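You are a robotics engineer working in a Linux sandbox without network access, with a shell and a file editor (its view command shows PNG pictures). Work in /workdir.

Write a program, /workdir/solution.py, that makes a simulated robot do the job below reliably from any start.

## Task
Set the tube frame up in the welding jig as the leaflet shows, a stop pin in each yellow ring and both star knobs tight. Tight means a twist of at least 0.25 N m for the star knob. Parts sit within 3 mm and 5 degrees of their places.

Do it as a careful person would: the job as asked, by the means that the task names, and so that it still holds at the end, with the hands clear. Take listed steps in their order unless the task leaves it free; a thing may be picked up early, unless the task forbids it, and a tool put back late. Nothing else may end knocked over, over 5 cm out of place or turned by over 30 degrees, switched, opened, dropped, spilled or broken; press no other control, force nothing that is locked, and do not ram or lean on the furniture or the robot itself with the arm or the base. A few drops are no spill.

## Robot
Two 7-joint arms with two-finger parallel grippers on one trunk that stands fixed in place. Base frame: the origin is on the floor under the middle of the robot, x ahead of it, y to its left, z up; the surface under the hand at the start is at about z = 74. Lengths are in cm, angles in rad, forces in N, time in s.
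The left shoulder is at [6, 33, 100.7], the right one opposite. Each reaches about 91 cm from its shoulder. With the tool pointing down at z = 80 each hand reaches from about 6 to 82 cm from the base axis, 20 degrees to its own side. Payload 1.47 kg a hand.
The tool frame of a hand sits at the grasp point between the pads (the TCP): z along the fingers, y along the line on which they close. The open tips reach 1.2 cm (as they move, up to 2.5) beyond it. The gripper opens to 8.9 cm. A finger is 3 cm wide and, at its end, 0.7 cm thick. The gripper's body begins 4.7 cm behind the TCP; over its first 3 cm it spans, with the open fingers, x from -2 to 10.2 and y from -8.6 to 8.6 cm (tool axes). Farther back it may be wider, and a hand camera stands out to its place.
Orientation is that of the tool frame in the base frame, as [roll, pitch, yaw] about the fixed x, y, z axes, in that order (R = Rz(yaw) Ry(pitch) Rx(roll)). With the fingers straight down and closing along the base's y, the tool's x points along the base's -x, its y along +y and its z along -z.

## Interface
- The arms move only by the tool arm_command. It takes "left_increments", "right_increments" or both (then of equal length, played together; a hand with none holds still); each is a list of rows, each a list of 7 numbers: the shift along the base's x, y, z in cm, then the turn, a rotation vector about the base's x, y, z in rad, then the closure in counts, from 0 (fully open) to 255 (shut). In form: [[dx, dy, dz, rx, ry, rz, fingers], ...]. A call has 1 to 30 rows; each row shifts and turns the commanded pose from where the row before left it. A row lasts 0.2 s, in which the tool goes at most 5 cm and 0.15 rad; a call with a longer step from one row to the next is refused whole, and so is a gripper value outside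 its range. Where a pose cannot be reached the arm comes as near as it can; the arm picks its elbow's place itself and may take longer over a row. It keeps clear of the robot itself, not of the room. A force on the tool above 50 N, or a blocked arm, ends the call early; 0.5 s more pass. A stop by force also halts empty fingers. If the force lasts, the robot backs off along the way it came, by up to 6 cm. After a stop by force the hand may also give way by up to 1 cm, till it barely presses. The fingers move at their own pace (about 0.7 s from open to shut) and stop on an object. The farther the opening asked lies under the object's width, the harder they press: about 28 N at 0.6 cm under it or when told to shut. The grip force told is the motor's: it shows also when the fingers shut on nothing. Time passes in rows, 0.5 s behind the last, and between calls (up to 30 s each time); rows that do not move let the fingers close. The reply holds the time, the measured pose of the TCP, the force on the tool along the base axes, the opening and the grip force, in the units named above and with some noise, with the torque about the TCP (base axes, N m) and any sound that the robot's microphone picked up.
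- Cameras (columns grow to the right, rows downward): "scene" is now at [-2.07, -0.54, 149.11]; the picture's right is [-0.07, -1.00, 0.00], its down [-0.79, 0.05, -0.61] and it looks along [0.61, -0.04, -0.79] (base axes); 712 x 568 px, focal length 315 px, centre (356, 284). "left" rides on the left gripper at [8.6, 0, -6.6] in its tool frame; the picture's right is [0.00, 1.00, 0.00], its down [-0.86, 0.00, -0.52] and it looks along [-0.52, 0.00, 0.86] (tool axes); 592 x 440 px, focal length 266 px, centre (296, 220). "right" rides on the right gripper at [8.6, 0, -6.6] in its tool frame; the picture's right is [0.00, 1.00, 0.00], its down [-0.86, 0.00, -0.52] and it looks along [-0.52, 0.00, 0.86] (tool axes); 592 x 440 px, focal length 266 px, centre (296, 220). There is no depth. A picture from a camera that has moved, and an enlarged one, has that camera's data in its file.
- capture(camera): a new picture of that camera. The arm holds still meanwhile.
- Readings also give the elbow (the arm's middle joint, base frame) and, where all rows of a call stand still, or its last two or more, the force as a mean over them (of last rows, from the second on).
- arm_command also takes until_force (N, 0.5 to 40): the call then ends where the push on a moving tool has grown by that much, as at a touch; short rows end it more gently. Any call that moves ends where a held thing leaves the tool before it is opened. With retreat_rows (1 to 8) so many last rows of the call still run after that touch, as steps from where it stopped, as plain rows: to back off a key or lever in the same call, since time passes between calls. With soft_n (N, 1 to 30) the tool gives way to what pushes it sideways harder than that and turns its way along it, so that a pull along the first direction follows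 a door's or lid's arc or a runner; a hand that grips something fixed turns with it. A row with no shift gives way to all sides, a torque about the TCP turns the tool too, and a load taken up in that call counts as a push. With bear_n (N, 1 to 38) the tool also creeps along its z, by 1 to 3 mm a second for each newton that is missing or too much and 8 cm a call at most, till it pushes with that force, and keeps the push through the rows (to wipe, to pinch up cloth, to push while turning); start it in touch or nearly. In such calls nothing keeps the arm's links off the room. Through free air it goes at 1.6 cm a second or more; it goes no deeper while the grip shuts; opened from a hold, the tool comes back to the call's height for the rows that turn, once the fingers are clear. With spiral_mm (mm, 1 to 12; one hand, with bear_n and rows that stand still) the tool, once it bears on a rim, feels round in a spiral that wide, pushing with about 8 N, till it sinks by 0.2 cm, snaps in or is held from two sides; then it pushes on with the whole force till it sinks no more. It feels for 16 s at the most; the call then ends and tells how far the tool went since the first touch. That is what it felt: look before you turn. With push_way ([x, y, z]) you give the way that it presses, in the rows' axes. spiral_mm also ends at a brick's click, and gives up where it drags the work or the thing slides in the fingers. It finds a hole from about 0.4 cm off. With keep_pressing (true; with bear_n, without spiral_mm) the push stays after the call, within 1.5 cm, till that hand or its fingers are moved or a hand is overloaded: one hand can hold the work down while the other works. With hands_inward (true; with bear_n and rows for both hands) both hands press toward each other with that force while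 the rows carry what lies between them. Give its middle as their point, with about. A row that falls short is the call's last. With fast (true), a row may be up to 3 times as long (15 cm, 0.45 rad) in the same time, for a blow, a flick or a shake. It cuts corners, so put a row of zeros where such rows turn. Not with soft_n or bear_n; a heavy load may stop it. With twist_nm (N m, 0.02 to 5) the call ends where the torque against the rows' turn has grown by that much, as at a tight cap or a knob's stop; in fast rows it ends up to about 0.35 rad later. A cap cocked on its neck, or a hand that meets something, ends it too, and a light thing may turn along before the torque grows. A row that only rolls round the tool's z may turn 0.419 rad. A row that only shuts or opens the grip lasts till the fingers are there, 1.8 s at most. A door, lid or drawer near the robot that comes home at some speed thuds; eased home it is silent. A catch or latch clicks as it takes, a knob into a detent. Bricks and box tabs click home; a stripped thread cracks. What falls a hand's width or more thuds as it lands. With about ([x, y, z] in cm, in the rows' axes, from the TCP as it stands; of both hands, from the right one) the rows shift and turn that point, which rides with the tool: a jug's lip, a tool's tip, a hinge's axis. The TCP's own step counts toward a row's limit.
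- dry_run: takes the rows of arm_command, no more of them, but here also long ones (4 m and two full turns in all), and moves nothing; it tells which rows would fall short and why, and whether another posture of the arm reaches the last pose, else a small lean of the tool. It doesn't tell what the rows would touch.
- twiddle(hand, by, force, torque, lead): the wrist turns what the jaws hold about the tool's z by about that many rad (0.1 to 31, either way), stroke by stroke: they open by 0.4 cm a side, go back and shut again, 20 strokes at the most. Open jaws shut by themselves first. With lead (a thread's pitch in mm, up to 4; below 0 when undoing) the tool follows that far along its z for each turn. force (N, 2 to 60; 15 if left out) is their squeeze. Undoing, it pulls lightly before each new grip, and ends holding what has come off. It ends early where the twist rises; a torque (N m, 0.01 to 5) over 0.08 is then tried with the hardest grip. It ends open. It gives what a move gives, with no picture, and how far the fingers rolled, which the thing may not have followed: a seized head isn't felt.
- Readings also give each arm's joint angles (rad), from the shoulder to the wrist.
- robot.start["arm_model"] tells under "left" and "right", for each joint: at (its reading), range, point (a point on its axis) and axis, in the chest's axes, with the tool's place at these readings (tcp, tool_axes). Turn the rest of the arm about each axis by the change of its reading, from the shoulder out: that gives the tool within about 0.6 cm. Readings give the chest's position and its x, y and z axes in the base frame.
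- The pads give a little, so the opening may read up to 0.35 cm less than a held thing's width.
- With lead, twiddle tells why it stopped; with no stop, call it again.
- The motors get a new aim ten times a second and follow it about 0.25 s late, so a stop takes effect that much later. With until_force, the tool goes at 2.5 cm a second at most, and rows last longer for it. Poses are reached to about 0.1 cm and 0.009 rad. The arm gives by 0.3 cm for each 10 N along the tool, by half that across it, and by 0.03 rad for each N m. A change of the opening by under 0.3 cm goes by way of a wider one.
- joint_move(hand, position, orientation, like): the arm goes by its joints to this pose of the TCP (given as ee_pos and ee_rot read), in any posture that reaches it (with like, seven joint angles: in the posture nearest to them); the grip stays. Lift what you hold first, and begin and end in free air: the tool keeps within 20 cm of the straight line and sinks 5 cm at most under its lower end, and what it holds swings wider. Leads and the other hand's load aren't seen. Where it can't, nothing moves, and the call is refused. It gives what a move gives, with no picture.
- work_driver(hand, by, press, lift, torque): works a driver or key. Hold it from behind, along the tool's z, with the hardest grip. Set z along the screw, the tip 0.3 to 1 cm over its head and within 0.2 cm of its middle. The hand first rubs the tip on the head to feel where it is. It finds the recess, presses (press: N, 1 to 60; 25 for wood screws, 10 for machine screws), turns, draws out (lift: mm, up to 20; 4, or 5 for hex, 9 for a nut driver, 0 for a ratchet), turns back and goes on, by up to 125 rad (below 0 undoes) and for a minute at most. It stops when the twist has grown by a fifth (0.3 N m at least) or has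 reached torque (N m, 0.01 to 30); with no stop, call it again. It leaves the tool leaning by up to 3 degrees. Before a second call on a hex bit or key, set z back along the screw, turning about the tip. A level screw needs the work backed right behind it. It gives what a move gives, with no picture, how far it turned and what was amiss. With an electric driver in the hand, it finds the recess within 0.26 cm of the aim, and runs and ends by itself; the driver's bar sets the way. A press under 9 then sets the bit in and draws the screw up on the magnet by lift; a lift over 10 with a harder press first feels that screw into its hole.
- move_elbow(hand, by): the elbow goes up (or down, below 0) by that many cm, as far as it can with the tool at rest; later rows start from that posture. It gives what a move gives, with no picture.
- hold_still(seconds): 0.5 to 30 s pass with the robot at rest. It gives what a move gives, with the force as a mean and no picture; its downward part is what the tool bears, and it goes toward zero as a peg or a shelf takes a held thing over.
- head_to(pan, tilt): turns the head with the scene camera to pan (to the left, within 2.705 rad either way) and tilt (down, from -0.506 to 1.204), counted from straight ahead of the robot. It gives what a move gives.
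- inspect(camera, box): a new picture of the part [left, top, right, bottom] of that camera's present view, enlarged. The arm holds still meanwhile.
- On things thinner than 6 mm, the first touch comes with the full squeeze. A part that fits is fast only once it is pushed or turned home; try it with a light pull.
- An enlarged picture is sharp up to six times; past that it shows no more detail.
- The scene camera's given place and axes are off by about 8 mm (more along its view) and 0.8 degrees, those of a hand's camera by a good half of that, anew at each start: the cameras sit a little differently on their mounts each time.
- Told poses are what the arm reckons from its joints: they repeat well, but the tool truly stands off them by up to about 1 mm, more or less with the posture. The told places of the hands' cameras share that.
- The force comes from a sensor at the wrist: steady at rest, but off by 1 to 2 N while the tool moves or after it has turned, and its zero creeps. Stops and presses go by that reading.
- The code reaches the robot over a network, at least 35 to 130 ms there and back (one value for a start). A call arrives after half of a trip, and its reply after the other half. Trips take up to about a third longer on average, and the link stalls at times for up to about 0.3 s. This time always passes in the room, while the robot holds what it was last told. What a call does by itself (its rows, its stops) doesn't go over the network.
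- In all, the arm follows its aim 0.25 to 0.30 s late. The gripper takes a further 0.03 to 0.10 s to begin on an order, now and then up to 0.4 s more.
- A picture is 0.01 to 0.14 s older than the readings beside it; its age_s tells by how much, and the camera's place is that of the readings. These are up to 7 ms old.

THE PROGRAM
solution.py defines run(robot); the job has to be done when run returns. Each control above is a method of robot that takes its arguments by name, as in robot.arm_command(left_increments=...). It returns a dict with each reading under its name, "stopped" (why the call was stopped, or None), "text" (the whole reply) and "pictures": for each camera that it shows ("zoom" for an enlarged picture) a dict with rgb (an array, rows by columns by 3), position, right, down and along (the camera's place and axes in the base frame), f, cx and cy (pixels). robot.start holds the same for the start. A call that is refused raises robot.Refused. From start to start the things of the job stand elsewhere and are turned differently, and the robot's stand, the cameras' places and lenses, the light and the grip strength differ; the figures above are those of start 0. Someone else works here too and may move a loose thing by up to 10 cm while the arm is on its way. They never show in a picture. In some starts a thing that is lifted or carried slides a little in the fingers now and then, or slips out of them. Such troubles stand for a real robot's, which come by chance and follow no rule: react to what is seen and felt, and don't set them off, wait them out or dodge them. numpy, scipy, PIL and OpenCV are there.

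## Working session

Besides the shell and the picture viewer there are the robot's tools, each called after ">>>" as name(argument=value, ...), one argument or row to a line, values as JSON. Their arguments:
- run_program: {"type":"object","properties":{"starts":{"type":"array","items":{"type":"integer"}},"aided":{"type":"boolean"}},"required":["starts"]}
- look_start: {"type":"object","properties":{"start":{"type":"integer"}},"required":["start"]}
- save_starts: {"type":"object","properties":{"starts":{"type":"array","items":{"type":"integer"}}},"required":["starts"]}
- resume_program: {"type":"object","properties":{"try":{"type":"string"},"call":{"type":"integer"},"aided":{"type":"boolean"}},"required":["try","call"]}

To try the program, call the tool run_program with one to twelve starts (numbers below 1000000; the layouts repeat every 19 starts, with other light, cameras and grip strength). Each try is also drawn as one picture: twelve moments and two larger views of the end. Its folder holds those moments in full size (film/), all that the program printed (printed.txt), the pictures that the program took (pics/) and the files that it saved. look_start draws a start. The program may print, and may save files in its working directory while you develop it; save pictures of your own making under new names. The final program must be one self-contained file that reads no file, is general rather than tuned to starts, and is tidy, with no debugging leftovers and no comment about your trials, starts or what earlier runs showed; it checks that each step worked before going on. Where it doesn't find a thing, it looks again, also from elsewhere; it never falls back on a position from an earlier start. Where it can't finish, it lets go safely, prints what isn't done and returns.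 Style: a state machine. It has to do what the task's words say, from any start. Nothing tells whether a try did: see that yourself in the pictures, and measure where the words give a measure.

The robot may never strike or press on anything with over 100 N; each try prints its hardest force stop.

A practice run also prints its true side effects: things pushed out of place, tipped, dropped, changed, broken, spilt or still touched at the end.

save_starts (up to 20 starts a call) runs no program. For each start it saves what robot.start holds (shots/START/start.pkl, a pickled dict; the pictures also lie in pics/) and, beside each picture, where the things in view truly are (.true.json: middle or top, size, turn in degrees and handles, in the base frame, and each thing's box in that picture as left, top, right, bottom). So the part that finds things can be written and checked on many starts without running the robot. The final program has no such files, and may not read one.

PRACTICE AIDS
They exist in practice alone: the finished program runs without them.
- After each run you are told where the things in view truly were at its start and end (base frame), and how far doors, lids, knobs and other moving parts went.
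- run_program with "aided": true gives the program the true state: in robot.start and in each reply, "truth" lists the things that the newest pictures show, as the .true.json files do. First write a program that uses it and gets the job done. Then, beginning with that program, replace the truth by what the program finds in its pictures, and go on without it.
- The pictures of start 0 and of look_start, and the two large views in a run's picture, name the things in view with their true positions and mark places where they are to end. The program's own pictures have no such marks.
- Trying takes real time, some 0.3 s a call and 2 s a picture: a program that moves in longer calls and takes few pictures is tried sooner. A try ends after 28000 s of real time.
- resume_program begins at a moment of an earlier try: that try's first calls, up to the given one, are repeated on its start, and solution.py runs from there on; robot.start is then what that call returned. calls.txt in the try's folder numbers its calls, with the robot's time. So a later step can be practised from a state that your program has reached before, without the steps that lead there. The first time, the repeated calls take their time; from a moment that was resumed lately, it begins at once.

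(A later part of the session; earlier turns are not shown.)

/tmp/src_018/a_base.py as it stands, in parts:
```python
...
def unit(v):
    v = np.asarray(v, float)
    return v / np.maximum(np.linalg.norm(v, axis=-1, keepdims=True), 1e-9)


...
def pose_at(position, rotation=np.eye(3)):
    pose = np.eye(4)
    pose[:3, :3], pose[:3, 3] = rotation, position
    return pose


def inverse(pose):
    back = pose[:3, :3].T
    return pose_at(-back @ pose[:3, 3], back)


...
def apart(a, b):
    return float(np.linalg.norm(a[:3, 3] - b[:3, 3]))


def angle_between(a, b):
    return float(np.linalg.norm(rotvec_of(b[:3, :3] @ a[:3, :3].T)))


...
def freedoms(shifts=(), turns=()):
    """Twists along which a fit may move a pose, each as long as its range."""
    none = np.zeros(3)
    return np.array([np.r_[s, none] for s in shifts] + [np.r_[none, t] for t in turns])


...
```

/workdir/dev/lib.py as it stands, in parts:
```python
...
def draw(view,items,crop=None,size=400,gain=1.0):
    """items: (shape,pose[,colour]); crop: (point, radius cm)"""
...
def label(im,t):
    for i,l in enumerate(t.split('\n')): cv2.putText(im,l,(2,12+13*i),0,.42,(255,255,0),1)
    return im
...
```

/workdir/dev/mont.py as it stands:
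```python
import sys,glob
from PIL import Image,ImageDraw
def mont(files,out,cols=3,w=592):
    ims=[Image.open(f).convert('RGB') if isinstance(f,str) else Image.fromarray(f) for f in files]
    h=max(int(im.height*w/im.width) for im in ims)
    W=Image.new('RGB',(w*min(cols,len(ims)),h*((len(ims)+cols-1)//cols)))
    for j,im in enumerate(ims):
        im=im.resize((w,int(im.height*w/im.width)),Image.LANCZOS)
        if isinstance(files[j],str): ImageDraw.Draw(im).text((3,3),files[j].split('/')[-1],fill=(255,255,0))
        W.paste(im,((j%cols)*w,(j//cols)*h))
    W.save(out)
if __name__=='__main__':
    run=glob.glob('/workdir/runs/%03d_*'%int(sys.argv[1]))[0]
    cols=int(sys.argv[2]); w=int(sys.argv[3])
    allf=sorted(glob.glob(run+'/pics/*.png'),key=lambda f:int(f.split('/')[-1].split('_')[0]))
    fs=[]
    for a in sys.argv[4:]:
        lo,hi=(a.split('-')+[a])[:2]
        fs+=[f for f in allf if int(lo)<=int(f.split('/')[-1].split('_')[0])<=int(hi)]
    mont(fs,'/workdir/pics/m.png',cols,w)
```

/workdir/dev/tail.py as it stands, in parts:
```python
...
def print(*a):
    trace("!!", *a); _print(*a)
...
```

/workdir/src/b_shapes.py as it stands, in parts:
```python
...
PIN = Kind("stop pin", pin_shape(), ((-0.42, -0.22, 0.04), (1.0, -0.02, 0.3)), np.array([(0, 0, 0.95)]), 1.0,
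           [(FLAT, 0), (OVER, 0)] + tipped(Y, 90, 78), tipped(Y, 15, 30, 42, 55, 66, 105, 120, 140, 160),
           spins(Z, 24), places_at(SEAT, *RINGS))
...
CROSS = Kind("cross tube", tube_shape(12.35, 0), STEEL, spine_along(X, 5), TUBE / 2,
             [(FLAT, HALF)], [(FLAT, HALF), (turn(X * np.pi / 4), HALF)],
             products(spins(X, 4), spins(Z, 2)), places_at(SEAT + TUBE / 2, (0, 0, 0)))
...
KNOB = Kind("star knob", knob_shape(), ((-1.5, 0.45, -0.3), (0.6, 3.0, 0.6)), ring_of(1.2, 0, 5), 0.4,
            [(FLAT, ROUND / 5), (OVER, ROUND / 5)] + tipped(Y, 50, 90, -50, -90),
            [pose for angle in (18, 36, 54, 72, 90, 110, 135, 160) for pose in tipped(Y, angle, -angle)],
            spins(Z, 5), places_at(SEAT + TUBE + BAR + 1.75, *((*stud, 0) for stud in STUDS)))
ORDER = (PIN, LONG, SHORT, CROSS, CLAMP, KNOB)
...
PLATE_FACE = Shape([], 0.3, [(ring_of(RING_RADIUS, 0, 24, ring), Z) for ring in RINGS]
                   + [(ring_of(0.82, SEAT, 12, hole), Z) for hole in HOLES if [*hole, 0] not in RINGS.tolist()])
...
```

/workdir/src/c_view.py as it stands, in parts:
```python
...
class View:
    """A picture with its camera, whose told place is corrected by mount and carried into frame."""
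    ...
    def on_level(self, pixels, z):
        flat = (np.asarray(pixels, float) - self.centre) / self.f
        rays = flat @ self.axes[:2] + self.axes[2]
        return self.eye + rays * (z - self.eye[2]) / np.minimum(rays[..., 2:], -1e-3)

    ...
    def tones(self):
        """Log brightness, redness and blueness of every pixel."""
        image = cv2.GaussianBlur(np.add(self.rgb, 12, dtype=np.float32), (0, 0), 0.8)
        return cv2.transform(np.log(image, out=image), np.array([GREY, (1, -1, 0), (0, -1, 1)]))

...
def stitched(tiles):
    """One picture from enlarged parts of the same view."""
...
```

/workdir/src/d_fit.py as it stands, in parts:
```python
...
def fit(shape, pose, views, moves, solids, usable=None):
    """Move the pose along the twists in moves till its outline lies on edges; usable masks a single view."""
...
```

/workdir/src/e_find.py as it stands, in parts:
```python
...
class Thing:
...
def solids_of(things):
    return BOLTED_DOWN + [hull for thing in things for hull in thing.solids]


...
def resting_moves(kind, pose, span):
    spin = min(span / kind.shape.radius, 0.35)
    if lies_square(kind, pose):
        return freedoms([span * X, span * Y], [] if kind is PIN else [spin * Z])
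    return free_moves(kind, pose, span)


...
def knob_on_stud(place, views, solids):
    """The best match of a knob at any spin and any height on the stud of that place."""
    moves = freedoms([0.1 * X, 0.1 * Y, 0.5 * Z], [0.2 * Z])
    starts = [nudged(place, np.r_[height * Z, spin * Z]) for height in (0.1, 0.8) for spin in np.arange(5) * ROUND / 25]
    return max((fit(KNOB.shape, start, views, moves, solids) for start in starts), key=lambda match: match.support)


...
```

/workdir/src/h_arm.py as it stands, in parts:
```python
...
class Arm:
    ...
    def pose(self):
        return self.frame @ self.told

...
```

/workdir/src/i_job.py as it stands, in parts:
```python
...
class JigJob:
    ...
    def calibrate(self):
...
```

View /workdir/runs/029_start73/film.png

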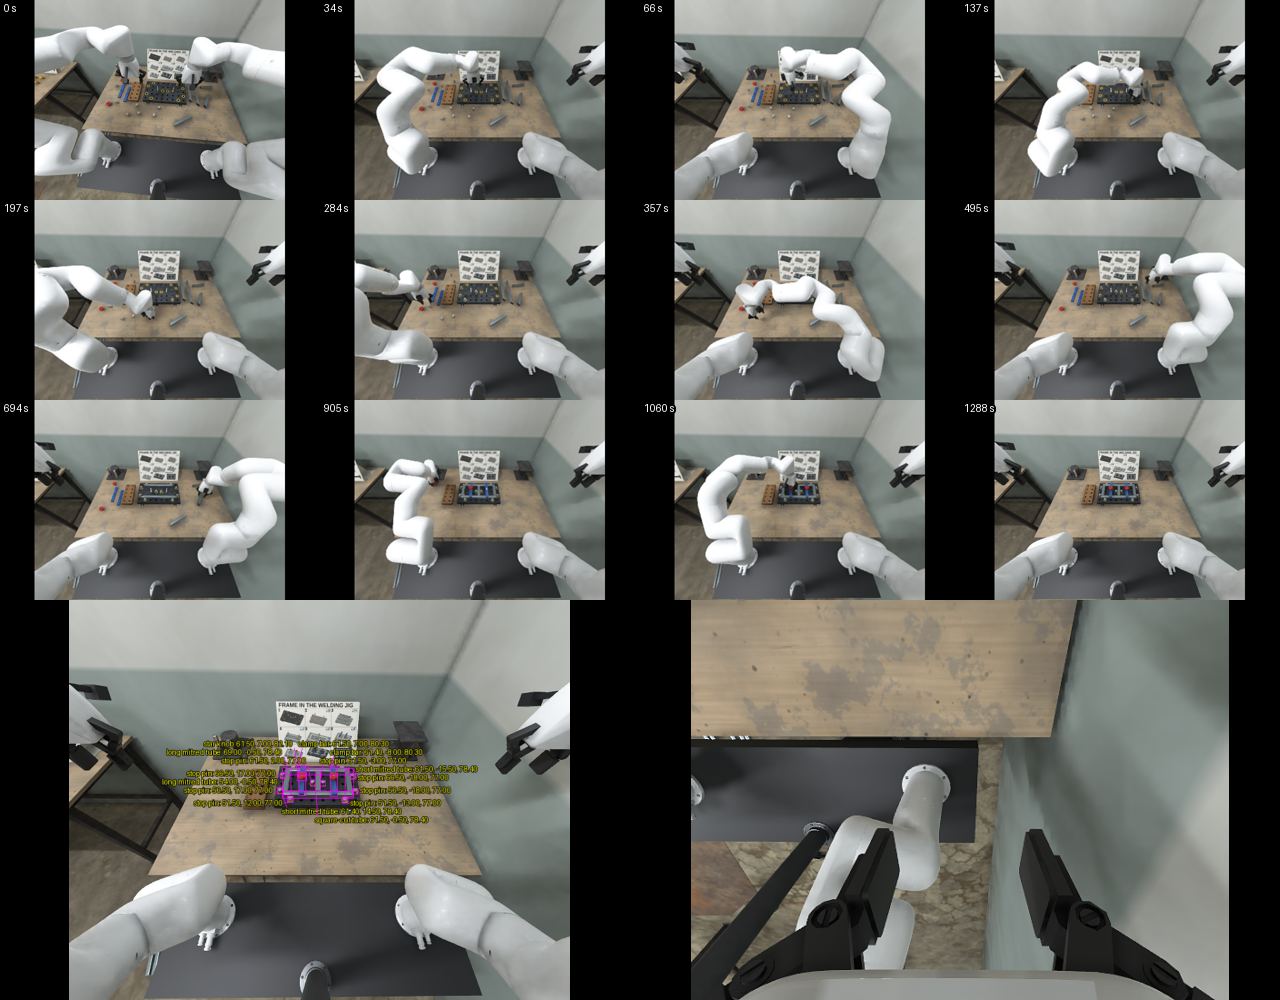

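```bash
cd /workdir && cat runs/029_start66/pics/560_zoom.json; cat > dev/t_end.py <<'E'
"""measure the end state of final-build runs from their last survey"""
from lib import *
import json,os
from PIL import Image
cv2.setNumThreads(1)
ims=[]
for D in sys.argv[1:]:
    calls=[l.split()[-1] for l in open(f'runs/{D}/calls.txt')]
    n=len(list(itertools.takewhile(lambda c:c=='inspect',calls[::-1])))
    fs=sorted(glob.glob(f'runs/{D}/pics/*_zoom.png'),key=lambda f:int(os.path.basename(f).split('_')[0]))[-n:]
    tiles=[dict(json.load(open(f[:-3]+'json')),rgb=np.array(Image.open(f).convert('RGB'))) for f in fs]
    pic=stitched(tiles);pic['position']=np.array(pic['position'])
    parts=[Thing(k,p) for k in ORDER for p in k.places];sol=solids_of(parts)
    v=View(pic);red=(v.tones[...,1]>np.median(v.tones[...,1])+0.75)
    c=v.on_level(np.argwhere(red)[:,::-1],82.3);py=round((np.mean(np.percentile(c[:,1],[10,90]))+.47)/5)*5-.47
    best=None
    for dx,dy in itertools.product(np.arange(-2.4,2.5,.8),repeat=2):
        fr=inverse(pose_at((61.5+dx,py+dy,77.25)));w=View(pic,frame=fr);w.__dict__['contrast']=v.contrast
        m=fit(PLATE_FACE,np.eye(4),[w],freedoms([.6*X,.6*Y,2*unit(w.eye)],.02*np.eye(3)),sol)
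        if best is None or m.support>best[0]: best=m.support,inverse(m.pose)@fr
    w=View(pic,frame=best[1]);w.__dict__['contrast']=v.contrast
    out=[]
    for t in parts:
        o=solids_of(x for x in parts if x is not t)
        if t.kind is KNOB: m=knob_on_stud(t.pose,[w],o);out.append('knob dz %.2f (%.2f)'%((m.pose-t.pose)[2,3],m.support))
        elif t.kind is CROSS or (t.kind is PIN and t.pose[0,3]>9):
            m=fit(t.kind.shape,t.pose,[w],resting_moves(t.kind,t.pose,.4),o);out.append('%s %.2f %.1f° (%.2f)'%(t.kind.name.split()[t.kind is PIN],apart(m.pose,t.pose),57*angle_between(m.pose,t.pose),m.support))
    print(D,'%.2f'%best[0],' | '.join(out))
    im=draw(w,[],((0,0,1),23),520)[90:400].copy();ims.append(label(im,D))
mont(ims,'pics/m.png',3,520)
E
python3 dev/t_end.py $(ls runs | grep ^029)
```

```text
{"position": [-2.12, -0.01, 149.03], "right": [-0.001, -1.0, 0.0], "down": [-0.7949, 0.0008, -0.6067], "along": [0.6067, -0.0006, -0.7949], "f": 1448.3, "cx": -576.2, "cy": 41.2, "age_s": 0.024}029_start66 0.89 pin 0.06 0.0° (0.62) | pin 0.03 0.0° (0.52) | cross 0.02 0.0° (0.74) | knob dz 0.08 (0.79) | knob dz 0.09 (0.77)
029_start67 0.13 pin 0.29 0.0° (0.16) | pin 0.37 0.0° (0.18) | cross 0.05 1.0° (0.42) | knob dz 0.50 (0.24) | knob dz 0.88 (0.24)
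029_start68 0.25 pin 0.25 0.0° (0.10) | pin 0.41 0.0° (0.69) | cross 0.20 0.2° (0.66) | knob dz -0.34 (0.76) | knob dz -0.11 (0.84)
029_start69 0.15 pin 0.55 0.0° (0.63) | pin 0.49 0.0° (0.64) | cross 0.37 0.1° (0.74) | knob dz -0.30 (0.72) | knob dz -0.29 (0.83)
029_start70 0.26 pin 0.48 0.0° (0.76) | pin 0.52 0.0° (0.68) | cross 0.38 0.2° (0.67) | knob dz -0.32 (0.77) | knob dz -0.33 (0.80)
029_start71 0.85 pin 0.03 0.0° (0.55) | pin 0.03 0.0° (0.62) | cross 0.19 0.0° (0.67) | knob dz 0.09 (0.76) | knob dz 0.10 (0.79)
029_start72 0.87 pin 0.03 0.0° (0.66) | pin 0.02 0.0° (0.60) | cross 0.05 0.2° (0.58) | knob dz 0.09 (0.79) | knob dz 0.09 (0.70)
029_start73 0.86 pin 0.02 0.0° (0.64) | pin 0.03 0.0° (0.51) | cross 0.05 0.3° (0.71) | knob dz 0.09 (0.77) | knob dz 0.10 (0.78)
029_start74 0.14 pin 0.49 0.0° (0.18) | pin 0.32 0.0° (0.15) | cross 0.53 0.2° (0.53) | knob dz 1.43 (0.53) | knob dz 1.47 (0.23)
029_start75 0.84 pin 0.03 0.0° (0.64) | pin 0.03 0.0° (0.55) | cross 0.08 0.4° (0.69) | knob dz 0.13 (0.74) | knob dz 0.14 (0.70)
```

View /workdir/pics/m.png

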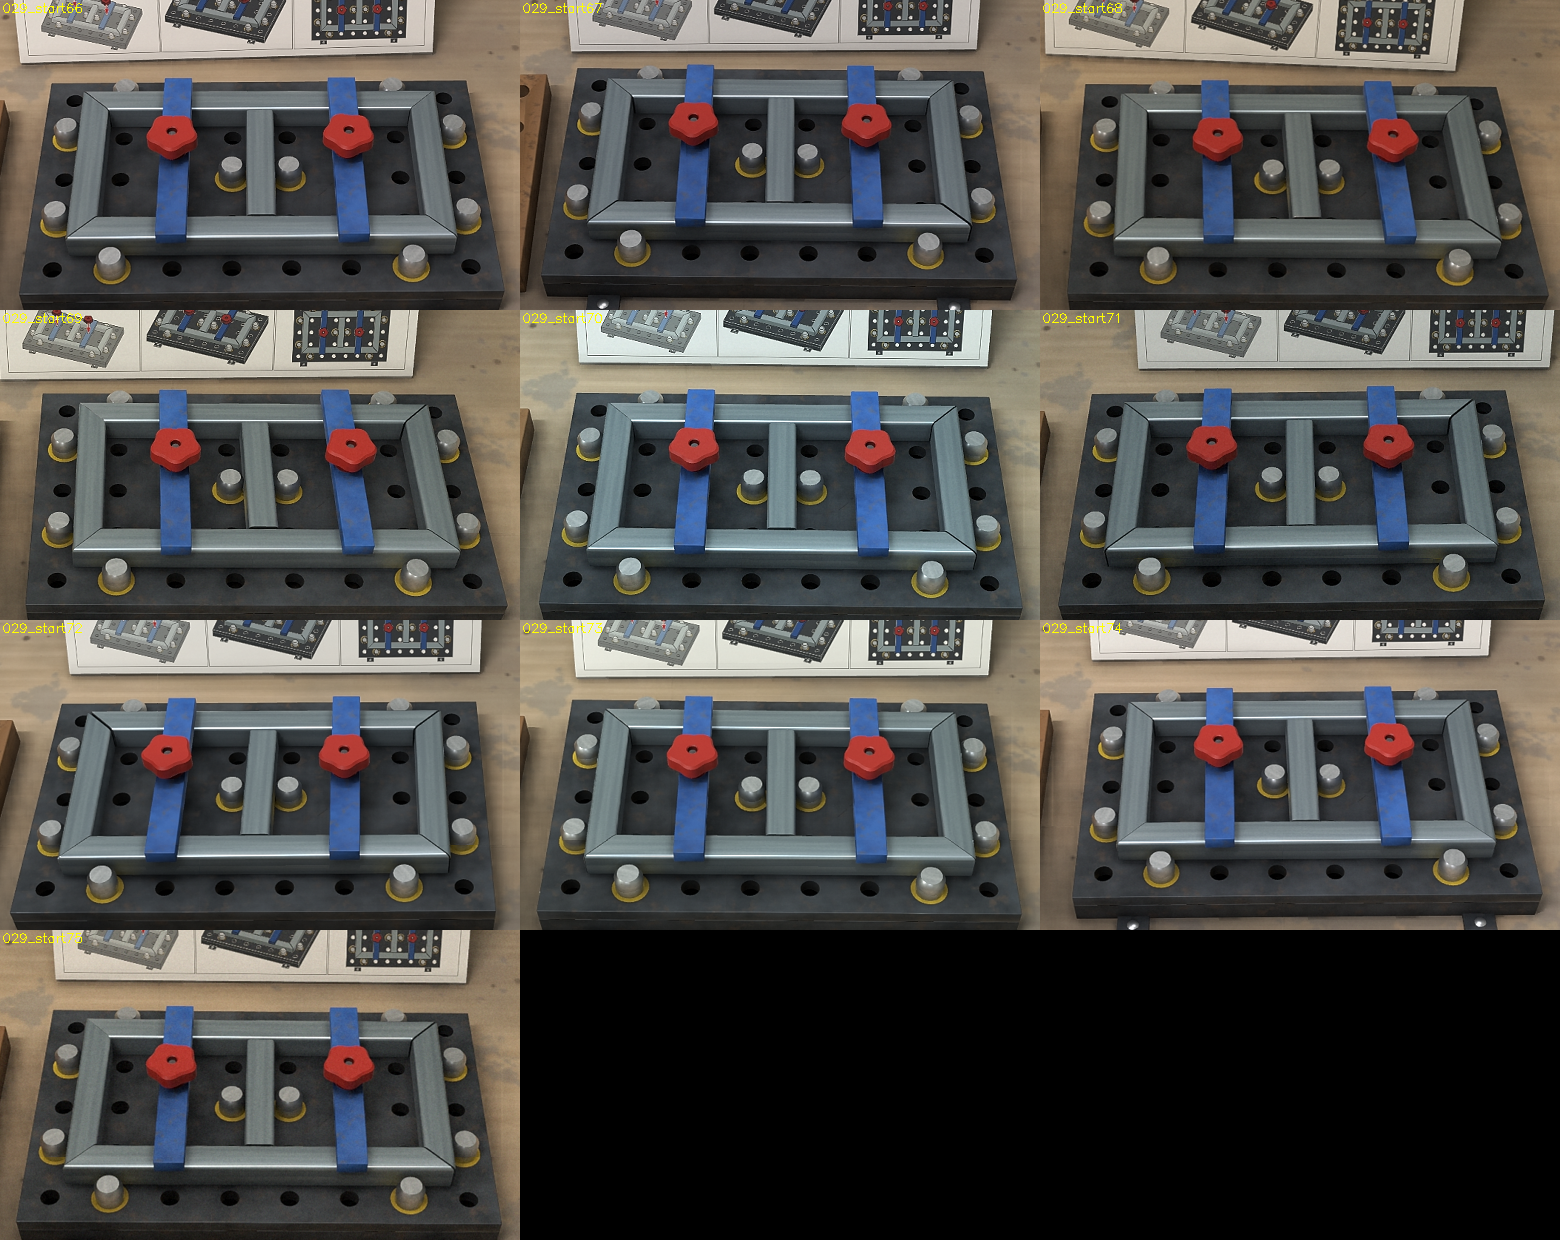

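```bash
cd /workdir && python3 - <<'E'
s=open('dev/t_end.py').read()
s=s.replace("itertools.product(np.arange(-2.4,2.5,.8),repeat=2):\n","sorted(itertools.product(np.arange(-5,5.1,.5),repeat=2),key=lambda d:np.hypot(*d)):\n        if best and best[0]>.7: break\n")
s=s.replace("        if best is None or","        for _ in range(3*(m.support>.15)): m=fit(PLATE_FACE,m.pose,[w],freedoms([.3*X,.3*Y,2*unit(w.eye)],.02*np.eye(3)),sol)\n        if best is None or")
s=s.replace("freedoms([.6*X,.6*Y,2*unit(w.eye)],.02*np.eye(3))","freedoms([.5*X,.5*Y])")
open('dev/t_end.py','w').write(s)
E
(python3 dev/t_end.py 029_start67 029_start68 029_start69 > /tmp/a.txt & python3 dev/t_end.py 029_start70 029_start74 029_start71 > /tmp/b.txt; wait); cat /tmp/a.txt /tmp/b.txt
```

```text
029_start67 0.15 pin 0.17 0.0° (0.14) | pin 0.17 0.0° (0.12) | cross 0.45 1.0° (0.26) | knob dz 0.78 (0.19) | knob dz 0.90 (0.16)
029_start68 0.15 pin 0.41 0.0° (0.13) | pin 0.48 0.0° (0.11) | cross 0.48 0.3° (0.34) | knob dz 1.10 (0.16) | knob dz -0.62 (0.21)
029_start69 0.20 pin 0.16 0.0° (0.18) | pin 0.23 0.0° (0.14) | cross 0.37 0.1° (0.25) | knob dz 0.90 (0.19) | knob dz 0.79 (0.20)
029_start70 0.22 pin 0.34 0.0° (0.25) | pin 0.15 0.0° (0.22) | cross 0.24 0.1° (0.21) | knob dz 0.46 (0.16) | knob dz 0.73 (0.21)
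029_start74 0.17 pin 0.47 0.0° (0.28) | pin 0.03 0.0° (0.20) | cross 0.35 0.6° (0.24) | knob dz 0.84 (0.16) | knob dz 0.95 (0.20)
029_start71 0.80 pin 0.03 0.0° (0.55) | pin 0.03 0.0° (0.62) | cross 0.19 0.0° (0.67) | knob dz 0.09 (0.76) | knob dz 0.09 (0.78)
```

```bash
cd /workdir && python3 - <<'E'
s=open('dev/t_end.py').read()
i=s.index("    best=None");j=s.index("    out=[]")
s=s[:i]+'''    f=sorted(glob.glob(f'runs/{D}/pics/*_zoom.png'),key=lambda f:int(os.path.basename(f).split('_')[0]))[1]
    first=dict(json.load(open(f[:-3]+'json')),rgb=np.array(Image.open(f).convert('RGB')));first['position']=np.array(first['position'])
    mount,plate=calibrate([first],pose_at((61.5,py,77.25)),0.001)
    w=View(pic,mount,inverse(plate));best=[fit(PLATE_FACE,np.eye(4),[w],freedoms([.02*X,.02*Y]),sol).support]
'''+s[j:]
open('dev/t_end.py','w').write(s)
E
python3 dev/t_end.py $(ls runs | grep ^029)
```

```text
029_start66 0.85 pin 0.04 0.0° (0.60) | pin 0.07 0.0° (0.52) | cross 0.08 0.0° (0.73) | knob dz 0.17 (0.79) | knob dz 0.18 (0.77)
029_start67 0.86 pin 0.02 0.0° (0.58) | pin 0.02 0.0° (0.48) | cross 0.05 0.4° (0.69) | knob dz 0.13 (0.78) | knob dz 0.17 (0.77)
029_start68 0.81 pin 0.03 0.0° (0.54) | pin 0.06 0.0° (0.54) | cross 0.00 0.2° (0.63) | knob dz 0.14 (0.70) | knob dz 0.14 (0.78)
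029_start69 0.84 pin 0.05 0.0° (0.53) | pin 0.04 0.0° (0.47) | cross 0.12 0.1° (0.76) | knob dz 0.14 (0.73) | knob dz 0.17 (0.81)
029_start70 0.87 pin 0.02 0.0° (0.64) | pin 0.02 0.0° (0.54) | cross 0.05 0.1° (0.68) | knob dz 0.13 (0.79) | knob dz 0.17 (0.80)
029_start71 0.84 pin 0.08 0.0° (0.54) | pin 0.05 0.0° (0.60) | cross 0.15 0.0° (0.67) | knob dz 0.18 (0.76) | knob dz 0.18 (0.78)
029_start72 0.82 pin 0.05 0.0° (0.63) | pin 0.07 0.0° (0.61) | cross 0.09 0.2° (0.57) | knob dz 0.15 (0.79) | knob dz 0.16 (0.70)
029_start73 0.82 pin 0.07 0.0° (0.62) | pin 0.06 0.0° (0.49) | cross 0.10 0.4° (0.70) | knob dz 0.15 (0.77) | knob dz 0.18 (0.77)
029_start74 0.82 pin 0.06 0.0° (0.67) | pin 0.03 0.0° (0.58) | cross 0.09 0.1° (0.73) | knob dz 0.14 (0.74) | knob dz 0.17 (0.80)
029_start75 0.80 pin 0.06 0.0° (0.64) | pin 0.06 0.0° (0.55) | cross 0.10 0.4° (0.68) | knob dz 0.18 (0.73) | knob dz 0.19 (0.70)
```

```bash
cd /workdir && md5sum solution.py runs/029_start66/solution.py runs/029_start75/solution.py && grep -c -i -E "trace\(|sketch\(|pickle|open\(|truth|TEST DROP|DEV LIMIT" solution.py; cat runs/029_*/printed.txt | sed -E 's/.*(the held thing left the tool).*/\1/' | sort | uniq -c
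```

```text
09258e0a599ebf2d7d760257b379fbf7  solution.py
09258e0a599ebf2d7d760257b379fbf7  runs/029_start66/solution.py
09258e0a599ebf2d7d760257b379fbf7  runs/029_start75/solution.py
0
      1 grip: the fingers met something on the way down to the clamp bar
      2 grip: the fingers shut to 0.0 cm, which is not the stop pin
      1 lower: cannot see how the long tube sits in the fingers
      6 the held thing left the tool
```

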